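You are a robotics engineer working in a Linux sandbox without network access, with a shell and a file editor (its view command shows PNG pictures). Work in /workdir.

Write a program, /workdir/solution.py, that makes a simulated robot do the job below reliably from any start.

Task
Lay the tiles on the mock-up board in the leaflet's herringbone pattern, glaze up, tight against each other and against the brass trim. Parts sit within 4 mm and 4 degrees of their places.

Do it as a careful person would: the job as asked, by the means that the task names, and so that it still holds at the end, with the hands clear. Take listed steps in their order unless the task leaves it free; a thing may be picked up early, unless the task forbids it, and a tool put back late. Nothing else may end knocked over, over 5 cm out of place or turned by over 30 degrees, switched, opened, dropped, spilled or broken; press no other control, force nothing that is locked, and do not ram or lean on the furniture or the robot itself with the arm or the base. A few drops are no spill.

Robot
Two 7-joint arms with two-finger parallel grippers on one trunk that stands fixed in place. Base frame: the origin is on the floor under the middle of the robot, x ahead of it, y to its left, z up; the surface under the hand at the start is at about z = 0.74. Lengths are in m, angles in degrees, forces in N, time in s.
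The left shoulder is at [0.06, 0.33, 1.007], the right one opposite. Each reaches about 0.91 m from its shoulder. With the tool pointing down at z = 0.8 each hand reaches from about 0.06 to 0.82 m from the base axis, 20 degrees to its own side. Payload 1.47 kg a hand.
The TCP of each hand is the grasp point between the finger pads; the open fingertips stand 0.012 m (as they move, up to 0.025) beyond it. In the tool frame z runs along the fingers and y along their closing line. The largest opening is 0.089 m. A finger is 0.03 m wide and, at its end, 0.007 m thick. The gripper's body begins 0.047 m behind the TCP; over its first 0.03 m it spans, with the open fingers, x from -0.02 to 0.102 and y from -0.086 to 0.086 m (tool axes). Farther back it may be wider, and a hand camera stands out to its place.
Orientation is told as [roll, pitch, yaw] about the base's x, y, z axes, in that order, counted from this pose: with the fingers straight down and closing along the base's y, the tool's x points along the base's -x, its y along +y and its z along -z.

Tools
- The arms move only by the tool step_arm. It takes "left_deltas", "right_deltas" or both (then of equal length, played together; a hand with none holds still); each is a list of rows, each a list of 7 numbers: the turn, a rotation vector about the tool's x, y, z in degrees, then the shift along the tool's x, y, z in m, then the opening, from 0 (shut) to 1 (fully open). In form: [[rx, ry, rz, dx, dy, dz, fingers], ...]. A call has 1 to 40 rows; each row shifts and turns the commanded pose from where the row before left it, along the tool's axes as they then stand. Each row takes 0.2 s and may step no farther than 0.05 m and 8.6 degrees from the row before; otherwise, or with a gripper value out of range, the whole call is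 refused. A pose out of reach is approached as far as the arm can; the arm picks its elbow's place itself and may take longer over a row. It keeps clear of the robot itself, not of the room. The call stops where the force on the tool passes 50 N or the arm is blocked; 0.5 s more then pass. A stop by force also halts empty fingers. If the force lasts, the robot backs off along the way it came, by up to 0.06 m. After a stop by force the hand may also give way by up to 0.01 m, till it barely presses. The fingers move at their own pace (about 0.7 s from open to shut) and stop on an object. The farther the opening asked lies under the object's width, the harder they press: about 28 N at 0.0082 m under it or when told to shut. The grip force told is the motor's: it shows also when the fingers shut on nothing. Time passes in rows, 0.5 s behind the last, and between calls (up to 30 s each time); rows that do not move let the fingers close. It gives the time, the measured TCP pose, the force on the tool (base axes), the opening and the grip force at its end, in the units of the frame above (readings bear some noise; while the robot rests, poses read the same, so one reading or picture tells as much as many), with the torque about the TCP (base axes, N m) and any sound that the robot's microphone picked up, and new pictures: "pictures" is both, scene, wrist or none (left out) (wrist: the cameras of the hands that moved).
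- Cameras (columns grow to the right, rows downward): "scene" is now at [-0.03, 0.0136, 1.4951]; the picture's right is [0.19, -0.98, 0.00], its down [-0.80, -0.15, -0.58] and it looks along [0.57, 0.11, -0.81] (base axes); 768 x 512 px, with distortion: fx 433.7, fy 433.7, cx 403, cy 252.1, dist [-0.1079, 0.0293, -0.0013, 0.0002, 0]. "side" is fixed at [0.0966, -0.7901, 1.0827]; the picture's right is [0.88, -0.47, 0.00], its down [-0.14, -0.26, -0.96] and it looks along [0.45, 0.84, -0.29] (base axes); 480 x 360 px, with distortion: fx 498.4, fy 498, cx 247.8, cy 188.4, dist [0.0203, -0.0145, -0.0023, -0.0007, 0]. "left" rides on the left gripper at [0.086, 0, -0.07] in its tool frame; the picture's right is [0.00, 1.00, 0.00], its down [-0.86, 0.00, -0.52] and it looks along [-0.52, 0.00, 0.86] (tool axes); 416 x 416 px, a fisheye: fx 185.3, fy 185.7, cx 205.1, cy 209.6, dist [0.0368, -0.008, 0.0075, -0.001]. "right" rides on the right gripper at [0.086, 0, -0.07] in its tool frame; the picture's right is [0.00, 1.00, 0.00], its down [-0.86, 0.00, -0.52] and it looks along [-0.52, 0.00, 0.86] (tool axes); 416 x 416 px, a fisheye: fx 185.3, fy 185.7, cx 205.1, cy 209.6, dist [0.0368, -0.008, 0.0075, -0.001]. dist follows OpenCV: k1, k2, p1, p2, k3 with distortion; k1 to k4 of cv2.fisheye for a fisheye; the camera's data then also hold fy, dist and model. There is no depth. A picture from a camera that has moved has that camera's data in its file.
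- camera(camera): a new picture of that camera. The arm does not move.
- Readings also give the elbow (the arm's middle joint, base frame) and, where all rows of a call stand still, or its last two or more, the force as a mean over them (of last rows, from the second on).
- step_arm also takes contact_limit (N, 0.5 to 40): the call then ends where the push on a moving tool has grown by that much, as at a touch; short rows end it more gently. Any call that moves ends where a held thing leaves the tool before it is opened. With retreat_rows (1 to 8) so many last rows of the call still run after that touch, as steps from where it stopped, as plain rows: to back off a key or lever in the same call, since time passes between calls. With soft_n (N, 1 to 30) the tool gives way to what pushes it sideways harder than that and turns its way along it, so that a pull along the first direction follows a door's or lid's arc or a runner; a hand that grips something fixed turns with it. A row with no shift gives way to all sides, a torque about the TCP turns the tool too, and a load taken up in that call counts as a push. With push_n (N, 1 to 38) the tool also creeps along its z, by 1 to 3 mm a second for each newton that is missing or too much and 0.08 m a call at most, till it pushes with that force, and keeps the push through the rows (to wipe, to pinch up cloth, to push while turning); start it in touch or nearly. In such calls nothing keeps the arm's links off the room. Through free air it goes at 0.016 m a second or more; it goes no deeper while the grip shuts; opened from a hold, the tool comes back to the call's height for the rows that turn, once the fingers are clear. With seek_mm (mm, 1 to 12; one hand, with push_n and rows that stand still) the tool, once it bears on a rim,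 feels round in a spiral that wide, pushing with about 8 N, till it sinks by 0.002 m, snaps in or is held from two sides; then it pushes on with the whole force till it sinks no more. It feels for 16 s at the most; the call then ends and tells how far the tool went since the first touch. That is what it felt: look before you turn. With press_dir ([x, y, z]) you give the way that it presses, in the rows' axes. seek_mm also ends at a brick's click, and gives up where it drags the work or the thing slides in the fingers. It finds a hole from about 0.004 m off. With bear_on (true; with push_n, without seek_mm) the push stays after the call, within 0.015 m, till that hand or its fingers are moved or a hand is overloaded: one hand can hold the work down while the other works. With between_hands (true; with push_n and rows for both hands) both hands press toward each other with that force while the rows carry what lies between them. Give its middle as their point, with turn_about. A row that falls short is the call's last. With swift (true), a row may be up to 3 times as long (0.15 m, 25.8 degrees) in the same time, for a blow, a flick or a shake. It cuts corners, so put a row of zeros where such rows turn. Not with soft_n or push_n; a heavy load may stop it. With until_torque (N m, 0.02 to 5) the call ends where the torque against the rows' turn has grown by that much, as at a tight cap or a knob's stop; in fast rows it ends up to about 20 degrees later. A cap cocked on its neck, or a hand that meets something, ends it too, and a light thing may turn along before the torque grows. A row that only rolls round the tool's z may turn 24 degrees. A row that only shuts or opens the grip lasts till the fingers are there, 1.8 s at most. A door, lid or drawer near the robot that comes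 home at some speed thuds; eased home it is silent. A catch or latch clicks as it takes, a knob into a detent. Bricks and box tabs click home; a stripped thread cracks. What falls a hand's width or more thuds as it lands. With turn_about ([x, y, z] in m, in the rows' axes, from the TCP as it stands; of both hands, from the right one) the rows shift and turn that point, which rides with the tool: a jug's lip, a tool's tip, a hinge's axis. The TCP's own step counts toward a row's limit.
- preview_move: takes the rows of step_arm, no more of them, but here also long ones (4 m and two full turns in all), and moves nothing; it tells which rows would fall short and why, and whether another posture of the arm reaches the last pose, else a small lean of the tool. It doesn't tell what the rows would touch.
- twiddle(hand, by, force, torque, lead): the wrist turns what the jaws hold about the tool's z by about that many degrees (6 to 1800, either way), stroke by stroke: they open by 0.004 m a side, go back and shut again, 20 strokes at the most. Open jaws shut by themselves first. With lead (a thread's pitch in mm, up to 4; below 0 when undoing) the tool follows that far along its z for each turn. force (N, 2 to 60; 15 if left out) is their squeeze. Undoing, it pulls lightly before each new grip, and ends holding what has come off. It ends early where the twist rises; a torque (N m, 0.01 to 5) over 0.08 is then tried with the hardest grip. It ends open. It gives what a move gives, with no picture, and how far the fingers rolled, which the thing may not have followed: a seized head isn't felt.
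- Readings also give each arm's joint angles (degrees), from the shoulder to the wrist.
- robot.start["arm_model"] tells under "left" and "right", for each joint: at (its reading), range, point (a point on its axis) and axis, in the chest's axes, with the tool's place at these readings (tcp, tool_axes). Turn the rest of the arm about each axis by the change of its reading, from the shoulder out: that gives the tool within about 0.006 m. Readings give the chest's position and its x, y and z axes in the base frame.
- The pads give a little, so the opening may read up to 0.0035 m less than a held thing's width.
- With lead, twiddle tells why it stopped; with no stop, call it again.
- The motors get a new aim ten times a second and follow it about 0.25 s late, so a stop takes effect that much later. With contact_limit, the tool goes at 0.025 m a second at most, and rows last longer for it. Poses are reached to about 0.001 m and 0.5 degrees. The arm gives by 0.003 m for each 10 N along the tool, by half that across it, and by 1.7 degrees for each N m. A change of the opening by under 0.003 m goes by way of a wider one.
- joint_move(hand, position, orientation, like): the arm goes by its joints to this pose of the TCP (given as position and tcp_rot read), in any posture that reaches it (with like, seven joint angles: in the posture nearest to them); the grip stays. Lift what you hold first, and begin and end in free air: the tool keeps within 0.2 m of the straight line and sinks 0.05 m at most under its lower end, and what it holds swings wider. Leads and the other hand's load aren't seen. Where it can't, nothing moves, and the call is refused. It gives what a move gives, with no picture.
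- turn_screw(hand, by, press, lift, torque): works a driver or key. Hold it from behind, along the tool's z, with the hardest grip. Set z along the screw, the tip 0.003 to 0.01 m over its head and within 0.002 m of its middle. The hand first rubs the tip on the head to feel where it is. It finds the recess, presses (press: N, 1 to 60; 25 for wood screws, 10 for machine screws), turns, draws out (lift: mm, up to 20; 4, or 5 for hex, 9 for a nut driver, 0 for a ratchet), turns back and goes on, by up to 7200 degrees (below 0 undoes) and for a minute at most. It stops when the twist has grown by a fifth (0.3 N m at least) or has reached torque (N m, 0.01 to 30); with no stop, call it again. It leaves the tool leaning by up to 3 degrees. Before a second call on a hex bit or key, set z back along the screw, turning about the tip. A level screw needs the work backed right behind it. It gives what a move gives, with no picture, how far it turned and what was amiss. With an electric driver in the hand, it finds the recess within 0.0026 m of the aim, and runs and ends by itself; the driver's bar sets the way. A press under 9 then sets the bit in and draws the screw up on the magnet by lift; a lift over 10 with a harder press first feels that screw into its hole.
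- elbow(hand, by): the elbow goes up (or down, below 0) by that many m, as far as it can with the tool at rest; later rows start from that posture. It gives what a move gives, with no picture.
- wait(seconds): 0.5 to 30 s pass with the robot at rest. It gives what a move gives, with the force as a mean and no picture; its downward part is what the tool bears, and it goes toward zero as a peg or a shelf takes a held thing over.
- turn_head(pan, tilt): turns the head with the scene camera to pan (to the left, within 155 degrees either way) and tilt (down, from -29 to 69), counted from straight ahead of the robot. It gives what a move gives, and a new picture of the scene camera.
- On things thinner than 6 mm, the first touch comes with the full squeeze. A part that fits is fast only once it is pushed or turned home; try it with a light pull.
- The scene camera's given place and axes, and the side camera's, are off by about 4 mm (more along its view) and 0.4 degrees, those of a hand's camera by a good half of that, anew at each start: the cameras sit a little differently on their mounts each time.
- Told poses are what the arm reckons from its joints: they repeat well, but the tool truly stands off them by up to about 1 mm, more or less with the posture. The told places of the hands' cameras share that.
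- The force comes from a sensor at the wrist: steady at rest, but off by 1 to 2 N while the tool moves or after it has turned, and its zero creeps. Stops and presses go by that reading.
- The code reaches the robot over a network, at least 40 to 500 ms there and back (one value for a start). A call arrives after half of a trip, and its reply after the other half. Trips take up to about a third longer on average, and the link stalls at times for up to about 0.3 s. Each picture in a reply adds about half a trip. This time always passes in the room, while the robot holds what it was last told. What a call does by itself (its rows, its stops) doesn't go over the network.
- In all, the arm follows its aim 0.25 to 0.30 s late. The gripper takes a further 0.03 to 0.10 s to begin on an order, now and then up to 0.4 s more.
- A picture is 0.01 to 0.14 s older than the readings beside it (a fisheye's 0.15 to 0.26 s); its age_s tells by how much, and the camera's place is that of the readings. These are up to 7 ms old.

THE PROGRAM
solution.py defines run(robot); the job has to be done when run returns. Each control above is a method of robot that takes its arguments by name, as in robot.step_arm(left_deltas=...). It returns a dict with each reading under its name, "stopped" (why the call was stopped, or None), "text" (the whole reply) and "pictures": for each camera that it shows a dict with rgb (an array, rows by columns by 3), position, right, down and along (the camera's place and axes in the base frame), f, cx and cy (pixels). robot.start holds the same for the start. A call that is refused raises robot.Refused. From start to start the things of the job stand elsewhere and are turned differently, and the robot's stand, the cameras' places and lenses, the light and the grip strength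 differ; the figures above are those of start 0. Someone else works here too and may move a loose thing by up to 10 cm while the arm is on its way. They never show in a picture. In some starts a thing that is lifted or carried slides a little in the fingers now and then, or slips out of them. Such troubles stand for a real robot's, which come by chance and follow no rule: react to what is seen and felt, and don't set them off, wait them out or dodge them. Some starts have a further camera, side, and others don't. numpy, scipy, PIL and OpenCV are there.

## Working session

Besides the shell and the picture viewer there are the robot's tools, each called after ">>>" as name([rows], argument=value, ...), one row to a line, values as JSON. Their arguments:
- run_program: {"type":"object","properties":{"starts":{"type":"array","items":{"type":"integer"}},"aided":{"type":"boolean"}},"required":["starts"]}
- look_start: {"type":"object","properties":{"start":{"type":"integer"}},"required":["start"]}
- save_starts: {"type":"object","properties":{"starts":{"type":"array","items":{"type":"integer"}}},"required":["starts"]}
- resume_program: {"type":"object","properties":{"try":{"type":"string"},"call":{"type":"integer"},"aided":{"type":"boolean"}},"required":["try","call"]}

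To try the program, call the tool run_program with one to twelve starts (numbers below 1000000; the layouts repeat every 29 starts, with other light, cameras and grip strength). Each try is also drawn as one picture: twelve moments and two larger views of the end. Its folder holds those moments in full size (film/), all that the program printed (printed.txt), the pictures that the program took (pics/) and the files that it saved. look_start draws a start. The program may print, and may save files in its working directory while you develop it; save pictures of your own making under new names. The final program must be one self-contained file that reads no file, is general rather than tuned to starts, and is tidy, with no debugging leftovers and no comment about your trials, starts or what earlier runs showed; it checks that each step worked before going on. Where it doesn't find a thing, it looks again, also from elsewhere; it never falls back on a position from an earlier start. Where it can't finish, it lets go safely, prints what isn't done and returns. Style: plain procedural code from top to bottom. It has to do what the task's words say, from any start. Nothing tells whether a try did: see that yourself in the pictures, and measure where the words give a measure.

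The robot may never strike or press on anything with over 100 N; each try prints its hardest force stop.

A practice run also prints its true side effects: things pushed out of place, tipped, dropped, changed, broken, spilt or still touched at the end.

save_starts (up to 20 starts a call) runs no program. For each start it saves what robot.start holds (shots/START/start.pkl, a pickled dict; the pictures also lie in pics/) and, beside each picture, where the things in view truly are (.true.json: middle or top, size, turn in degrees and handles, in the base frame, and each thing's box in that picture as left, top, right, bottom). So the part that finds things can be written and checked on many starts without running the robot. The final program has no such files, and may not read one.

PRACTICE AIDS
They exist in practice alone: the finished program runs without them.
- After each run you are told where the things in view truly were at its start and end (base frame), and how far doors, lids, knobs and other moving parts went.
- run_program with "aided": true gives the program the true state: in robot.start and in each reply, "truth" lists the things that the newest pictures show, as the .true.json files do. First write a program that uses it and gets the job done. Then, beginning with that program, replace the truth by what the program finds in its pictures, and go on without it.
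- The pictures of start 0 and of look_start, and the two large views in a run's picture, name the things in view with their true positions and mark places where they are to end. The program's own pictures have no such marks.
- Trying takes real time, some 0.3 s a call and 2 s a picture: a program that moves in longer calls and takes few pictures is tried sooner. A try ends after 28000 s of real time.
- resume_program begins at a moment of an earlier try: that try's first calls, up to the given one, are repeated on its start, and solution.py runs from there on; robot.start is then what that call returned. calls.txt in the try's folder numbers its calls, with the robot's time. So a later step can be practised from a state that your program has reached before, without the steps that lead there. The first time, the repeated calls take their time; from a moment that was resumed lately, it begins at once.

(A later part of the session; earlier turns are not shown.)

```bash
cd /workdir; cat dev/p3_motion.py dev/p4_plan.py
```

```text
# ---------------------------------------------------------------- moving the arms

def fingertip(opening):
    """How far the fingertips stand beyond the TCP; their linkage swings them forward as they shut."""
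    return np.interp(opening, [0, 0.031, 0.049, 0.062, 0.076, 0.089], [0.0244, 0.0249, 0.0229, 0.0207, 0.0169, 0.0122])


def wrist(job, hand, pose):
    """For a tool pose: the wrist's distance from the shoulder, and the last joint's turn with the elbow up."""
    x, y, z = (pose[:3, 3] - TOOL_LENGTH * pose[:3, 2] - job.shoulder[hand]) @ pose[:3, :3]
    return np.hypot(np.hypot(x, y) - WRIST_OFFSET, z), np.degrees(np.arctan2(y, x))


def in_reach(job, hand, pose):
    stretch, twist = wrist(job, hand, pose)
    return STRETCH_RANGE[0] < stretch < STRETCH_RANGE[1] and abs(twist) < TWIST_LIMIT


def tool_pose(job, hand, position, along, twist):
    """The pose with the fingers along a direction and the last joint turned by twist."""
    z = unit(along)
    y = unit(np.cross(z, position - job.shoulder[hand]))
    pose = frame(position)
    pose[:3, :3] = np.column_stack([np.cross(y, z), y, z])
    return pose @ frame(yaw=-twist)


def way(job, hand, start, goal, step):
    """Poses, one for each row, along a straight line that turns the last joint the way round that it can go."""
    ends = [np.array([*pose[:3, 3], *pose[:3, 2], wrist(job, hand, pose)[1]]) for pose in (start, goal)]
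    count = 1 + int(max(norm(goal[:3, 3] - start[:3, 3]) / step, abs(ends[1][6] - ends[0][6]) / 16))
    while True:
        poses = [tool_pose(job, hand, row[:3], row[3:6], row[6]) for row in np.linspace(*ends, count + 1)]
        if max(angle_between(a, b) for a, b in zip(poses, poses[1:])) < 8.4:
            return poses[1:]
        count += 1


def measured_pose(job, hand):
    return frame(job.reply[f"{hand}_position"], *job.reply[f"{hand}_tcp_rot"]) @ frame(pitch=180)


def adopt_measured_pose(job, hand):
    job.aim[hand] = measured_pose(job, hand)
    job.adrift.add(hand)


def holds_tile(job, hand):
    return abs(job.reply[f"{hand}_gripper_width"] - SIDE) < 0.005 and job.reply[f"{hand}_finger_force"] > 4


def play(job, hand, poses, **options):
    """Run the hand through the poses, a row each. Tells whether it got through without a stop."""
    for first in range(0, len(poses), 40):
        part = [job.aim[hand], *poses[first:first + 40]]
        steps = [inv(a) @ b for a, b in zip(part, part[1:])]
        rows = [[*Rotation.from_matrix(step[:3, :3]).as_rotvec(degrees=True), *step[:3, 3],
                 job.opening[hand] / FULL_OPENING] for step in steps]
        job.reply = job.robot.step_arm(**{f"{hand}_deltas": np.array(rows).tolist()}, **options)
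        job.aim[hand] = part[-1]
        if job.reply["stopped"]:
            return False
    return True


def travel(job, hand, *goals, step=0.048, look=False):
    """Move through free air by way of the goals; with look, give the hand camera's view at rest at the end."""
    for _ in range(3):
        poses = []
        for start, goal in zip([job.aim[hand], *goals], goals):
            poses += way(job, hand, start, goal, step) + [goal]
        through = play(job, hand, poses, pictures="wrist") if look else play(job, hand, poses[:-1])
        now = measured_pose(job, hand)
        if through and norm(now[:3, 3] - goals[-1][:3, 3]) < 0.003 and angle_between(now, goals[-1]) < 1.5:
            return make_view(job, hand, job.reply["pictures"][hand]) if look else None
        adopt_measured_pose(job, hand)
        if not through:
            raise Setback(job.reply["stopped"])
        goals = goals[-1:]
    raise Setback(f"the {hand} hand falls short of its goal")


def feel(job, hand, direction, distance, beyond, limit=5.0):
    """Move till a touch, slowly about the distance where it is expected, and at most so far beyond.

    Gives how far the hand went and whether it touched.
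    """
    start = job.aim[hand]
    slow_from = max(0.0, distance - 0.003)
    stride = 0.004 if direction[2] < -0.5 else 0.0025
    marks = [*np.arange(slow_from, 1e-4, -stride)[::-1],
             *np.linspace(slow_from, distance + beyond, 2 + int((distance + beyond - slow_from) / 0.0013))[1:]]
    touched = not play(job, hand, [shifted(start, mark * direction) for mark in marks], contact_limit=limit)
    went = (measured_pose(job, hand)[:3, 3] - start[:3, 3]) @ direction
    if touched:
        job.aim[hand] = shifted(start, went * direction)
    return went, touched


def set_fingers(job, hand, opening):
    job.opening[hand] = opening
    if not play(job, hand, [job.aim[hand]]):
        adopt_measured_pose(job, hand)


def raised(job, pose, clearance=HOVER):
    """The pose itself, or the one straight above it that has the fingertips that high over the laid tiles."""
    floor = job.board[2, 3] + THICKNESS + fingertip(0) + clearance
    return shifted(pose, max(0.0, floor - pose[2, 3]) * UP)


def parking_pose(job, hand):
    shoulder = job.shoulder[hand]
    return frame(shoulder + [0.08, 0.41 * np.sign(shoulder[1]), 0.05], roll=180)


def settle_arm(job, hand):
    """Put the arm into its parking posture: out to the side, the elbow up and no joint near its end."""
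    pose = parking_pose(job, hand)
    try:
        job.reply = job.robot.joint_move(hand=hand, position=pose[:3, 3].tolist(), orientation=[0, 0, 180],
                                         like=[-79, -12, 0, 115, 0, 77, -79])
    except job.robot.Refused:
        travel(job, hand, pose)
        return
    job.aim[hand] = pose
    job.adrift.discard(hand)
    if job.reply["stopped"]:
        adopt_measured_pose(job, hand)


def park(job):
    """Take the working hand out of the head camera's sight and the other hand's way."""
    hand = job.working
    if hand is None:
        return
    if raised(job, job.aim[hand], 0.03)[2, 3] > job.aim[hand][2, 3]:
        travel(job, hand, raised(job, job.aim[hand]), step=0.02)
    job.opening[hand] = FULL_OPENING
    travel(job, hand, parking_pose(job, hand))
    if hand in job.adrift or job.reply[f"{hand}_elbow"][2] < job.shoulder[hand][2] + 0.2:
        settle_arm(job, hand)
    job.working = None


def employ(job, hand):
    if job.working != hand:
        park(job)
        job.working = hand


# ---------------------------------------------------------------- choosing how to handle a tile

def gripper_points(opening, closed_to):
    """Points round the gripper in its own frame, over all that the fingers sweep as they close."""
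    tip, outer = fingertip(closed_to), opening / 2 + FINGER_THICKNESS + 0.002
    across = np.linspace(-0.5, 0.5, 7) * FINGER_WIDTH
    half = np.array([
        *product(across, np.linspace(closed_to / 2 + 0.002, outer, 4), (tip, tip - 0.008)),
        *product(across, (outer + 0.007,), (tip - 0.016, tip - 0.035)),
        *product((-0.025, 0.025), (0, 0.045, 0.09), (-0.04,)),
        *product((0.07, 0.11), (0.02,), (-0.045, -0.09)),
        *product((-0.065, 0.065), (0, 0.06), (-0.09, -0.2))])
    return np.vstack([half, half * [1, -1, 1]])


def is_clear(heights, pose, points):
    points = transform(pose, points)
    return bool(np.all(points[..., 2] > look_up(heights, points)))


def rests_free(heights, tile, room):
    """Whether the tile would lie flat where its pose puts it, with that much room all round."""
    ground = tile.pose[2, 3] - THICKNESS
    under = look_up(heights, transform(tile.pose, corners(tile.size, -0.008)))
    around = look_up(heights, transform(tile.pose, lattice(tile.size, 0.005, room)))
    return under.min() > ground - 0.003 and around.max() < ground + 0.003


def setbacks_at(job, tile):
    return sum(apart(tile.pose, pose) < 0.02 for pose in job.setbacks)


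def effort(job, hand, pose):
    """A cost for bringing that hand into that pose."""
    stretch, twist = wrist(job, hand, pose)
    return (abs(twist - wrist(job, hand, job.aim[hand])[1]) / 120 + max(0, abs(twist) - 120) / 30
            + max(0, stretch - 0.62) / 0.01 + 3 * (job.working not in (None, hand)))


def grip_options(job, tile, heights):
    """The ways to grip the tile across its width, cheapest first. A hold is the tool's pose in the tile's frame."""
    depths = (0.008,) if tilt(tile.pose) < 1 else (0.007, 0.0055, 0.004)
    sweeps = {opening: gripper_points(opening, SIDE) for opening in (0.07, 0.062, 0.056)}
    grips = []
    for turn, lean in product(symmetries(tile), (0, 10, -10, 20, 30, 40)):
        rise = FINGER_WIDTH / 2 * abs(np.sin(np.radians(lean)))
        touching = frame([0, 0, rise], pitch=-lean, yaw=turn) @ frame([0, 0, fingertip(SIDE)], roll=180)
        for hand in HANDS:
            for depth, opening in product(depths, sweeps):
                hold = shifted(touching, -depth * UP)
                pose = tile.pose @ hold
                if in_reach(job, hand, pose) and is_clear(heights, pose, sweeps[opening]):
                    cost = effort(job, hand, pose) + abs(lean) / 10 + 200 * (0.07 - opening) + 1000 * (0.008 - depth)
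                    grips.append(SimpleNamespace(hand=hand, hold=hold, opening=opening, cost=cost))
                    break
    return sorted(grips, key=lambda grip: grip.cost)


def plan_carry(job, tile, heights, grips, spots):
    """The cheapest of the grips that also sets the tile down on one of the spots (cost, pose), or None."""
    sweep = gripper_points(RELEASE_OPENING, SIDE)
    turns = [frame(yaw=turn) for turn in symmetries(tile)]
    best = None
    for grip, (extra, spot), turn in product(grips, spots, turns):
        pick, put = tile.pose @ grip.hold, spot @ turn @ grip.hold
        if in_reach(job, grip.hand, put):
            cost = grip.cost + extra + effort(job, grip.hand, put) + 3 * apart(pick, put)
            if (best is None or cost < best.cost) and is_clear(heights, put, sweep):
                best = SimpleNamespace(action=carry, hand=grip.hand, pose=pick, opening=grip.opening,
                                       hold=grip.hold, spot=spot @ turn, cost=cost)
    return best


def spots_before(job, place, heights):
    """Where to set a tile down to push it into its place: a finger's room away, or more if the arm needs it."""
    spots = []
    for ahead, aside in product(range(4), repeat=2):
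        pose = shifted(place.pose, -job.board[:3, :2] @ (FINGER_ROOM * np.array([1 + ahead, 1 + aside])))
        if ahead + aside < 4 and rests_free(heights, moved(place, pose), 0.008):
            spots.append((1.3 * (ahead + aside), pose))
    return spots


def plan_set_aside(job, tile, heights, grips, place):
    """A carry to a bare spot of the table, from which one of the hands gets the tile to the place, if given."""
    room = CELL * cv2.distanceTransform(np.uint8(job.bare & (heights < job.table + 0.003)), cv2.DIST_L2, 3)
    points = (lattice((0.42, 1.32), 0.03) + [0.51, 0, job.table + THICKNESS]).reshape(-1, 3)
    points = points[look_up(room, points) > tile.size[0] / 2 + 0.025]
    goal = job.board if place is None else place.pose
    detour = norm(points - tile.pose[:3, 3], axis=1) + norm(points - goal[:3, 3], axis=1)
    onward = [] if place is None else spots_before(job, place, heights)
    plans = []
    for point in points[np.argsort(detour)]:
        for yaw in (0, 90):
            there = moved(tile, frame(point, yaw=yaw))
            plan = plan_carry(job, tile, heights, grips[:4], [(8, there.pose)])
            if plan is None:
                continue
            upright = [grip for grip in grip_options(job, there, heights)
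                       if tilt(grip.hold) < 25 and wrist(job, grip.hand, there.pose @ grip.hold)[0] < 0.61]
            sequel = plan_carry(job, there, heights, upright, onward or [(0, there.pose)])
            if sequel is not None:
                plan.cost += sequel.cost
                plans.append(plan)
        if len(plans) >= 12:
            break
    return min(plans, key=lambda plan: plan.cost, default=None)


def pressing_pose(job, hand, point, lean):
    """The pose in which the nearly shut fingers, leaning away from the shoulder, just touch the point."""
    outward = np.degrees(np.arctan2(*(point - job.shoulder[hand])[1::-1]))
    heel = FINGER_WIDTH / 2 * (lean > 0)
    return frame(point, pitch=-lean, yaw=outward) @ frame([heel, 0, fingertip(DRAG_OPENING)], roll=180)


def plan_drag(job, tile, heights):
    """A way to draw a tile by its top to where it can be gripped, if it is too far, hemmed in or propped up."""
    lowest = transform(tile.pose, corners(tile.size))[:, 2].min() - THICKNESS
    footprint = transform(tile.pose, lattice(tile.size, 0.005, -0.001))
    ground = max(job.table, look_up(heights, footprint).min(), lowest)
    sweep = gripper_points(DRAG_OPENING, DRAG_OPENING)
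    shifts = []
    for bearing in range(0, 360, 20):
        direction = frame(yaw=heading(tile.pose) + bearing)[:3, 0]
        blocked = np.sum(look_up(heights, footprint) > ground + 0.005)
        for distance in np.arange(0.01, 0.22, 0.01):
            under = look_up(heights, footprint + distance * direction)
            if np.sum(under > ground + 0.005) > blocked:
                break
            blocked = np.sum(under > ground + 0.005)
            shifts.append((distance, direction, under.max()))
    for distance, direction, level in sorted(shifts, key=lambda shift: shift[0]):
        short, there = (moved(tile, levelled(shifted(tile.pose, d * direction), level + THICKNESS))
                        for d in (distance - 0.015, distance))
        near = min(norm((short.pose[:3, 3] - job.shoulder[hand])[:2]) for hand in HANDS) < 0.8
        if not (near and distance > 0.025 and rests_free(heights, there, 0.008) and grip_options(job, short, heights)
                and grip_options(job, there, heights)):
            continue
        for inset, lean, hand in product((0, 0.01, 0.018), (15, 30, 45, 55), HANDS):
            toward = unit(((job.shoulder[hand] - tile.pose[:3, 3]) @ tile.pose[:3, :3]) * [1, 1, 0])
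            pose = pressing_pose(job, hand, transform(tile.pose, inset * toward), lean)
            ends = pose, shifted(pose, distance * direction)
            if all(in_reach(job, hand, end) and is_clear(heights, end, sweep) for end in ends):
                return SimpleNamespace(action=drag, hand=hand, pose=pose, opening=0.07, shift=distance * direction,
                                       spot=there.pose, cost=30 + 10 * distance)
    return None


def plan_push(job, tile, place, axis):
    """A way to push the tile home along one of the board's axes with the flat of the shut fingers, or None."""
    heights = surroundings(job, tile)
    direction = job.board[:3, axis]
    rear = (corners(tile.size) @ tile.pose[:3, :3].T @ direction).max() + 0.005
    half = (corners(place.size) @ place.pose[:3, :3].T @ direction).max()
    distance = misfit(job, tile, place)[0][axis] + rear - half
    start = levelled(shifted(tile.pose, -rear * direction), job.board[2, 3] + PUSH_HEIGHT)[:3, 3]
    sweep = gripper_points(0, 0)
    plans = []
    for sideways, ahead, turn in product((0, 10, -10, 20, -20, 30, -30), (0, 10, 20), (90, -90)):
        slope = np.radians(abs(sideways))
        bearing = min(FINGER_WIDTH, (THICKNESS - PUSH_HEIGHT) / max(np.sin(slope), 1e-6))
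        offset = [0, np.sign(sideways) * (FINGER_WIDTH - bearing) / 2 * np.cos(slope),
                  FINGER_WIDTH / 2 * np.sin(slope) + max(0, 2 * FINGER_THICKNESS * np.sin(np.radians(ahead)) - 0.0015)]
        pose = (frame(start, yaw=heading(job.board) + 90 * axis) @ frame(offset, roll=sideways) @ frame(pitch=-ahead)
                @ frame([-FINGER_THICKNESS, 0, fingertip(0)], roll=180, yaw=turn))
        for hand in HANDS:
            ends = pose, shifted(pose, (distance + PUSH_BEYOND) * direction)
            if all(in_reach(job, hand, end) and is_clear(heights, end, sweep) for end in ends):
                cost = effort(job, hand, ends[1]) + (sideways / 15) ** 2 + (ahead / 9) ** 2
                plans.append(SimpleNamespace(hand=hand, pose=pose, direction=direction, distance=distance, cost=cost))
    return min(plans, key=lambda plan: plan.cost, default=None)


def lies_before(job, tile, place):
    """Whether the tile lies on the board such that two pushes bring it into the place."""
    if place is None or tile.name != place.name or tilt(tile.pose) > 1:
        return False
    gap, askew = misfit(job, tile, place)
    return -0.004 < min(gap[:2]) < 0.04 and max(gap[:2]) < 0.075 and abs(gap[2]) < 0.003 and askew < 15


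def plan_for(job, tile, place):
    """The next thing to do with a tile that is to go to the place, or out of the way; None if there is no way."""
    heights = surroundings(job, tile)
    grips = grip_options(job, tile, heights)
    if grips and setbacks_at(job, tile) > 1:
        plan = plan_drag(job, tile, heights)
        if plan is not None:
            return plan
    plan = None
    if grips and place is not None:
        plan = plan_carry(job, tile, heights, grips, spots_before(job, place, heights))
    if grips and plan is None:
        plan = plan_set_aside(job, tile, heights, grips, place)
    return plan or plan_drag(job, tile, heights)


def strays(job):
    """The loose tiles that lie on the board or lean on it."""
    return [tile for tile in job.loose if tile.pose[2, 3] > job.table + THICKNESS + 0.004
            and np.all(abs(transform(inv(job.board), tile.pose[:3, 3])[:2]) < np.divide(BOARD_SIZE, 2) + SIDE)]


def choose(job, place):
    """Which tile to handle next, where it is bound, and how: one that is in the way, else one for the place."""
    wanted = [tile for tile in job.loose if place is not None and tile.name == place.name]
    astray = strays(job)
    if len(astray) == 1 and any(astray[0] is tile for tile in wanted):
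        groups = [[(astray[0], place)]]
    else:
        groups = [[(tile, None) for tile in astray]]
    groups.append([(tile, place) for tile in wanted])
    groups.append([(tile, None) for tile in job.loose
                   if any(0 < apart(tile.pose, other.pose) < 0.16 for other in wanted + astray)])
    for group in groups:
        options = [(tile, goal, plan_for(job, tile, goal)) for tile, goal in group]
        options = [option for option in options if option[2] is not None]
        if options:
            return min(options, key=lambda option: option[2].cost + 8 * setbacks_at(job, option[0]))
    return None
```

```bash
cd /workdir; cat dev/p5_job.py; cat dev/logger.py; cat dev/off.py
```

```text
# ---------------------------------------------------------------- handling a tile

def replace_tile(job, old, new):
    """Keep track of a tile that was seen from close by or was moved; new is None if it is gone."""
    for tiles in (job.loose, job.noted):
        tiles[:] = [tile for tile in tiles if tile is not old and (new is None or overlap(tile, new) < 0.7)]
        tiles += [] if new is None else [new]
    return new


def view_from_above(job, point, hand=None, height=0.12, twist=None):
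    """The hand camera's view from over the point, or from as near to that as the hand gets."""
    hand = hand or min(HANDS, key=lambda name: norm(point - job.shoulder[name]) - 0.08 * (name == job.working))
    employ(job, hand)
    outward = (point - job.shoulder[hand]) * [1, 1, 0]
    heights, sweep = height_map(job), gripper_points(FULL_OPENING, FULL_OPENING)
    for distance in np.arange(np.clip(norm(outward) - 0.02, 0.3, 0.68), 0.25, -0.02):
        position = np.append((job.shoulder[hand] + distance * unit(outward))[:2], job.board[2, 3] + height)
        pose = tool_pose(job, hand, position, -UP, twist or 0)
        if is_clear(heights, pose, sweep):
            break
    job.opening[hand] = FULL_OPENING
    return travel(job, hand, pose, look=True)


def inspect(job, view, tile):
    """Measure the tile in the view, or else from above; it may have been moved."""
    found = measure_tile(job, view, tile, 0.03) or measure_tile(job, view, tile, 0.11)
    if found is None:
        found = measure_tile(job, view_from_above(job, tile.pose[:3, 3], twist=60), tile, 0.11)
    replace_tile(job, tile, found)
    if found is None:
        raise Setback(f"the {tile.name} is not where it was")
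    return found


def pick_up(job, tile, plan):
    hand, normal = plan.hand, tile.pose[:3, 2]
    job.opening[hand] = plan.opening
    travel(job, hand, shifted(plan.pose, 0.045 * normal), shifted(plan.pose, 0.014 * normal), step=0.025)
    went, _ = feel(job, hand, -normal, 0.014, 0)
    if went < 0.0115:
        raise Setback(f"a finger met something beside the {tile.name}")
    set_fingers(job, hand, GRIP_OPENING)
    if not holds_tile(job, hand):
        set_fingers(job, hand, GRIP_OPENING)
    if not holds_tile(job, hand):
        set_fingers(job, hand, plan.opening)
        raise Setback(f"the fingers did not close on the {tile.name}")


def set_down(job, tile, plan, view):
    """Lower the held tile on to its spot, allowing for how it sits in the fingers, and let go once it bears."""
    hand = plan.hand
    held = measured_pose(job, hand) @ inv(plan.hold)
    seen, agreement = fit_rectangle(view, held, tile.face, (16, 8, 4), (0, 2, 4))
    seen = seen if agreement > 0.4 else held
    slide = (seen[:3, 3] - held[:3, 3]) * [1, 1, 0]
    if norm(slide) > 0.003:
        travel(job, hand, shifted(job.aim[hand], -slide), step=0.01)
    drop = transform(seen, corners(tile.size))[:, 2].min() - plan.spot[2, 3]
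    feel(job, hand, -UP, max(drop, 0), 0.012, limit=4.0)
    set_fingers(job, hand, RELEASE_OPENING)


def find_dropped(job, hand, tile):
    """Look for a tile that has left the fingers, under the hand."""
    below = moved(tile, levelled(measured_pose(job, hand) @ frame([0, 0, fingertip(SIDE)]), job.table + THICKNESS))
    travel(job, hand, raised(job, job.aim[hand]), step=0.02)
    replace_tile(job, tile, measure_tile(job, view_from_above(job, below.pose[:3, 3], hand), below, 0.1))


def carry(job, tile, plan):
    """Take the tile to the plan's spot. Gives the tile as it is then seen to lie."""
    hand = plan.hand
    pick_up(job, tile, plan)
    replace_tile(job, tile, None)
    clearance = CARRY_CLEARANCE + max(0, tile.pose[2, 3] - job.board[2, 3] - THICKNESS)
    goals = [raised(job, pose, clearance) for pose in (job.aim[hand], plan.spot @ plan.hold)]
    try:
        view = travel(job, hand, *goals, step=0.025, look=True)
    except Setback:
        if holds_tile(job, hand):
            raise
    if not holds_tile(job, hand):
        find_dropped(job, hand, tile)
        raise Setback(f"the {tile.name} slipped out of the fingers")
    set_down(job, tile, plan, view)
    view = travel(job, hand, shifted(job.aim[hand], 0.012 * UP), raised(job, job.aim[hand], 0.05), step=0.025, look=True)
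    return inspect(job, view, moved(tile, plan.spot))


def drag(job, tile, plan):
    """Draw the tile along with the fingertips pressed lightly on its top. Gives it as it is then seen to lie."""
    hand = plan.hand
    job.opening[hand] = DRAG_OPENING
    travel(job, hand, shifted(plan.pose, 0.045 * UP), shifted(plan.pose, 0.012 * UP), step=0.02)
    if not feel(job, hand, -UP, 0.012, 0.006, limit=3.5)[1]:
        raise Setback(f"the fingertips did not find the {tile.name}")
    start = job.aim[hand]
    marks = np.linspace(0, 1, 2 + int(norm(plan.shift) / 0.0065))
    play(job, hand, [start] * 3 + [shifted(start, mark * plan.shift) for mark in marks],
         push_n=6, press_dir=(-UP @ start[:3, :3]).tolist())
    adopt_measured_pose(job, hand)
    replace_tile(job, tile, None)
    travel(job, hand, raised(job, job.aim[hand], 0.03), step=0.015)
    job.opening[hand] = plan.opening
    return inspect(job, travel(job, hand, raised(job, job.aim[hand]), look=True), moved(tile, plan.spot))


def push(job, tile, place, axis):
    """Push the tile along one of the board's axes till it is felt to stop. Tells whether it stopped at its place."""
    plan = plan_push(job, tile, place, axis)
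    if plan is None:
        raise Setback(f"no hand gets behind the {tile.name}")
    hand = plan.hand
    approach = [] if hand == job.working else [raised(job, plan.pose)]
    employ(job, hand)
    job.opening[hand] = 0.0
    travel(job, hand, *approach, shifted(plan.pose, 0.025 * UP), shifted(plan.pose, 0.012 * UP), step=0.03)
    if feel(job, hand, -UP, 0.012, 0)[0] < 0.009:
        raise Setback(f"the fingers met something behind the {tile.name}")
    left, touched = plan.distance, False
    for _ in range(3):
        went, touched = feel(job, hand, plan.direction, left, PUSH_BEYOND, limit=6.0)
        left -= went
        if left < 0.002:
            break
    back = shifted(job.aim[hand], -0.004 * plan.direction)
    travel(job, hand, back, shifted(back, 0.025 * UP), step=0.015)
    return touched and left < 0.003


def seat(job, tile, place):
    """Push the tile into the corner that the trims and its neighbours form, and see that it sits there."""
    for _ in range(3):
        gap = misfit(job, tile, place)[0]
        for axis in np.argsort(-gap[:2]):
            if not push(job, tile, place, axis):
                break
            gap[axis] = 0
            tile = replace_tile(job, tile, moved(tile, shifted(place.pose, -job.board[:3, :2] @ gap[:2])))
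        hand = job.working
        job.opening[hand] = FULL_OPENING
        tile = inspect(job, travel(job, hand, raised(job, job.aim[hand], 0.075), step=0.02, look=True), tile)
        gap, askew = misfit(job, tile, place)
        if not lies_before(job, tile, place):
            break
        if max(abs(gap[:2])) < SEAT_TOLERANCE and askew < 2:
            replace_tile(job, tile, None)
            job.laid += 1
            return
    raise Setback(f"the {tile.name} did not go home")


def let_go(job):
    """If the working hand still holds a tile, lower it till it bears and open the fingers."""
    hand = job.working
    if hand is not None and holds_tile(job, hand):
        feel(job, hand, -UP, max(0, job.aim[hand][2, 3] - fingertip(SIDE) - job.table), 0.003, limit=4.0)
        set_fingers(job, hand, RELEASE_OPENING)


def handle(job, tile, place, plan):
    """Bring the tile into the place, by way of other spots if need be; without a place, out of the way."""
    for _ in range(8):
        if lies_before(job, tile, place) and setbacks_at(job, tile) < 2 and job.working is not None:
            seat(job, tile, place)
            return
        if plan is None:
            raise Setback(f"no hand gets at the {tile.name}")
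        hand, expected = plan.hand, tile
        employ(job, hand)
        job.opening[hand] = plan.opening
        job.at_work_on = tile.pose
        tile = inspect(job, travel(job, hand, raised(job, shifted(plan.pose, HOVER * UP), 0.045), look=True), tile)
        job.at_work_on = tile.pose
        plan = plan_for(job, tile, place)
        if lies_before(job, tile, place) and setbacks_at(job, tile) < 2:
            continue
        if plan is not None and plan.hand == hand and apart(tile.pose, expected.pose) < 0.02:
            tile = plan.action(job, tile, plan)
            job.at_work_on = tile.pose
            if place is None:
                return
            plan = None if lies_before(job, tile, place) else plan_for(job, tile, place)
    raise Setback(f"the {tile.name} is getting no nearer to its place")


# ---------------------------------------------------------------- the job

def begin(robot):
    start = robot.start
    job = SimpleNamespace(
        robot=robot, reply=start, aim={}, opening={}, shoulder={}, adrift=set(), working=None,
        mounts={camera: np.eye(4) for camera in ("scene", *HANDS)},
        table=ROUGH_TABLE_HEIGHT, bare=np.ones(MAP_SHAPE, bool), leaflet=np.zeros(MAP_SHAPE, bool),
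        board=None, places=[], laid=0, loose=[], noted=[], setbacks=[], at_work_on=np.eye(4))
    for hand in HANDS:
        job.shoulder[hand] = np.add(start["chest position"], start["arm_model"][hand]["point"][0])
        job.opening[hand] = FULL_OPENING
        job.aim[hand] = measured_pose(job, hand)
    return job


def head_view(job, pan_by=0, tilt_by=0):
    pan, down = job.robot.start["head pan, tilt"]
    reply = job.robot.turn_head(pan=pan + pan_by, tilt=min(down + tilt_by, 68))
    return make_view(job, "scene", reply["pictures"]["scene"])


def locate_board(job):
    """Find the board with the head, then measure it with both hands' cameras and take its height by touch."""
    for hand in HANDS:
        settle_arm(job, hand)
    for turn in HEAD_TURNS:
        view = head_view(job, *turn)
        job.board = spot_board(job, view)
        if job.board is not None:
            break
    else:
        raise Setback("the mock-up board is nowhere to be seen")
    chart_table(job, view)
    sightings = [(view, job.board)]
    middle = job.board[:3, 3]
    for hand in sorted(HANDS, key=lambda name: -norm(middle - job.shoulder[name])):
        for twist in (-90, 0, 90)[::1 if wrist(job, hand, job.aim[hand])[1] < 0 else -1]:
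            view = view_from_above(job, middle, hand, 0.19, twist)
            board = spot_board(job, view)
            if board is not None and apart(board, job.board) < 0.04:
                sightings.append((view, board))
    if len(sightings) < 3:
        raise Setback("the hand cameras do not make out the board")
    calibrate(job, sightings, (0, 1, 2, 5))
    point = transform(job.board, [-0.04, 0.06 * np.sign(job.shoulder[hand][1]), fingertip(0) + 0.015])
    job.opening[hand] = 0.0
    travel(job, hand, tool_pose(job, hand, point, -UP, twist))
    went, touched = feel(job, hand, -UP, 0.012, 0.02, limit=3.5)
    if not touched:
        raise Setback("the fingers do not find the board")
    job.board[2, 3] += 0.015 - went
    calibrate(job, sightings, (0, 1, 5))


def survey(job):
    """With both arms out of the way, see which tiles lie where."""
    park(job)
    view = take_view(job, "scene")
    chart_table(job, view)
    seen = spot_tiles(job, view, job.board[:3, 3], 1.4)
    job.loose = job.noted + [tile for tile in seen if all(overlap(tile, other) < 0.3 for other in job.noted)]


def run(robot):
    job = begin(robot)
    locate_board(job)
    while job.laid < len(PATTERN) and len(job.setbacks) < 12:
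        try:
            survey(job)
            choice = choose(job, job.places[job.laid])
            if choice is None:
                raise Setback("no tile")
            handle(job, *choice)
        except Setback as setback:
            print(f"Setback: {setback}")
            job.setbacks.append(job.at_work_on)
            let_go(job)
    park(job)
    print("laid", job.laid)


# ======== development logging ========
import time as _time
_J={}
def _d(t): return 'None' if t is None else f"{t.name} {np.round(t.pose[:3,3],4).tolist()} yaw {heading(t.pose):.1f} tilt {tilt(t.pose):.1f}"
def _truth(job,t):
    T=job.reply.get('truth')
    if not T or t is None: return ''
    b=min(T,key=lambda b:norm(np.array(b['centre'])-t.pose[:3,3]+[0,0,.005]))
    return f" | true {b['name'][:7]} d={np.round((t.pose[:3,3]-.005*t.pose[:3,2]-b['centre'])*1e3,1).tolist()} yaw {b['yaw']} tilt {b['tilt']}"
def _wrap(name,post):
    f=globals()[name]
    def g(*a,**k):
        t=_time.process_time(); r=f(*a,**k); s=post(r,*a,**k)
        if s is not None: print(f"[{a[0].reply['time_s'] if hasattr(a[0],'reply') else ''}] {name}: {s}"+(f" cpu {_time.process_time()-t:.1f}" if _time.process_time()-t>1 else ''))
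        return r
    g.__name__=name
    globals()[name]=g
def _play(r,job,hand,poses,**o):
    R=job.reply; e=(measured_pose(job,hand)[:3,3]-poses[-1][:3,3])*1e3
    x=[f'{k}: {v}' for k,v in R.items() if k not in job.robot.start and not any(w in k for w in('allow','mean','stopped in'))]
    st=(R['stopped'] or ''); st='touch' if 'as much as was asked' in st else st
    return f"   {hand[0]} n={len(poses)} {R[hand+'_position']} e={np.round(e,1).tolist()} F={R[hand+'_contact_force']} w={R[hand+'_gripper_width']} f={R[hand+'_finger_force']} q={np.round(R[hand+'_joint angles']).astype(int).tolist()} {np.round(wrist(job,hand,poses[-1]),3).tolist()} {'PIC' if o.get('pictures') else ''} {st} {' NOTE '+str(x) if x else ''}"
_wrap('play',_play)
_wrap('measure_tile',lambda r,job,view,e,rad:_d(r)+_truth(job,r)+(f" gap {np.round(misfit(job,r,job.places[job.laid])[0]*1e3,1).tolist()}" if r is not None and job.laid<15 and apart(r.pose,job.places[job.laid].pose)<.08 else ''))
_wrap('feel',lambda r,job,hand,d,dist,*a,**k:f"  dir {np.round(d,1).tolist()} left {(dist-r[0])*1e3:.1f} {r[1]}")
_wrap('calibrate',lambda r,job,s,f:f"{len(s)} {np.round(job.board[:3,3],4)} {heading(job.board):.2f} "+str({c:np.round(m[:3,3]*1e3,1).tolist() for c,m in job.mounts.items()}))
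_wrap('survey',lambda r,job:f"laid {job.laid} loose {len(job.loose)} noted {len(job.noted)} strays {[_d(t) for t in strays(job)]}"+(' COUNT '+str([_d(t) for t in job.loose]) if sorted(t.name for t in job.loose)!=sorted(t.name for t in job.places[job.laid:]) else ''))
_wrap('choose',lambda r,job,p:'None' if r is None else f"{_d(r[0])} -> {r[2].action.__name__} {r[2].hand} lean {tilt(r[2].pose):.0f} open {r[2].opening} spot {np.round(r[2].spot[:3,3],3)} cost {r[2].cost:.1f}")
_wrap('plan_push',lambda r,*a:'None' if r is None else f"  {r.hand} lean {tilt(r.pose):.0f} dist {r.distance:.3f}")
_wrap('fit_rectangle',lambda r,view,pose,size,spans,free=(0,1,5):f"in hand {np.round((inv(pose)@r[0])[:3,3]*1e3,1)} {angle_between(pose,r[0]):.1f} deg, agree {r[1]:.2f}" if tuple(free)==(0,2,4) else None)
import json,glob,pickle,time,sys
for f in sorted(glob.glob('/workdir/dev/p[0-9]_*.py')): exec(compile(open(f).read(),f,'exec'))
np.set_printoptions(precision=4,suppress=True,linewidth=170)
def load(path):
    c=json.load(open(path+'.json')); c={k:(np.array(v) if isinstance(v,list) else v) for k,v in c.items()}
    c['rgb']=cv2.imread(path+'.png')[:,:,::-1].copy(); return c
def newjob():
    return SimpleNamespace(table=0.74,mounts={c:np.eye(4) for c in('scene','left','right')},bare=np.ones(MAP_SHAPE,bool),leaflet=np.zeros(MAP_SHAPE,bool),places=[],laid=0,loose=[],noted=[],failures=[],
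      shoulder={'left':np.array([.06,.33,1.007]),'right':np.array([.06,-.33,1.007])})
def V(job,path): return make_view(job,path.split('_')[-1],load(path))
def desc(t): return 'None' if t is None else f"{t.name} {t.pose[:3,3]} yaw {heading(t.pose):.1f} tilt {tilt(t.pose):.1f}"
def truetile(t): return make_tile(t['name'].split()[0],SIDE if 'half' in t['name'] else 2*SIDE,frame(np.add(t['centre'],[0,0,.005]),yaw=t['yaw']))
def draw(view,tiles,sc=2,im=None,col=(0,0,255)):
    if im is None: im=cv2.resize(view.lens['rgb'][:,:,::-1],None,fx=sc,fy=sc,interpolation=cv2.INTER_CUBIC)
    for t in tiles:
        c=corners(t.size); P=np.vstack([np.linspace(a,b,6) for a,b in zip(c,np.roll(c,-1,0))])
        cv2.polylines(im,[np.int32(((project(view,transform(t.pose,P))+.5)*sc-.5)*16)],True,col if t.colour=='green' else (255,0,0),1,cv2.LINE_AA,4)
    return im
```

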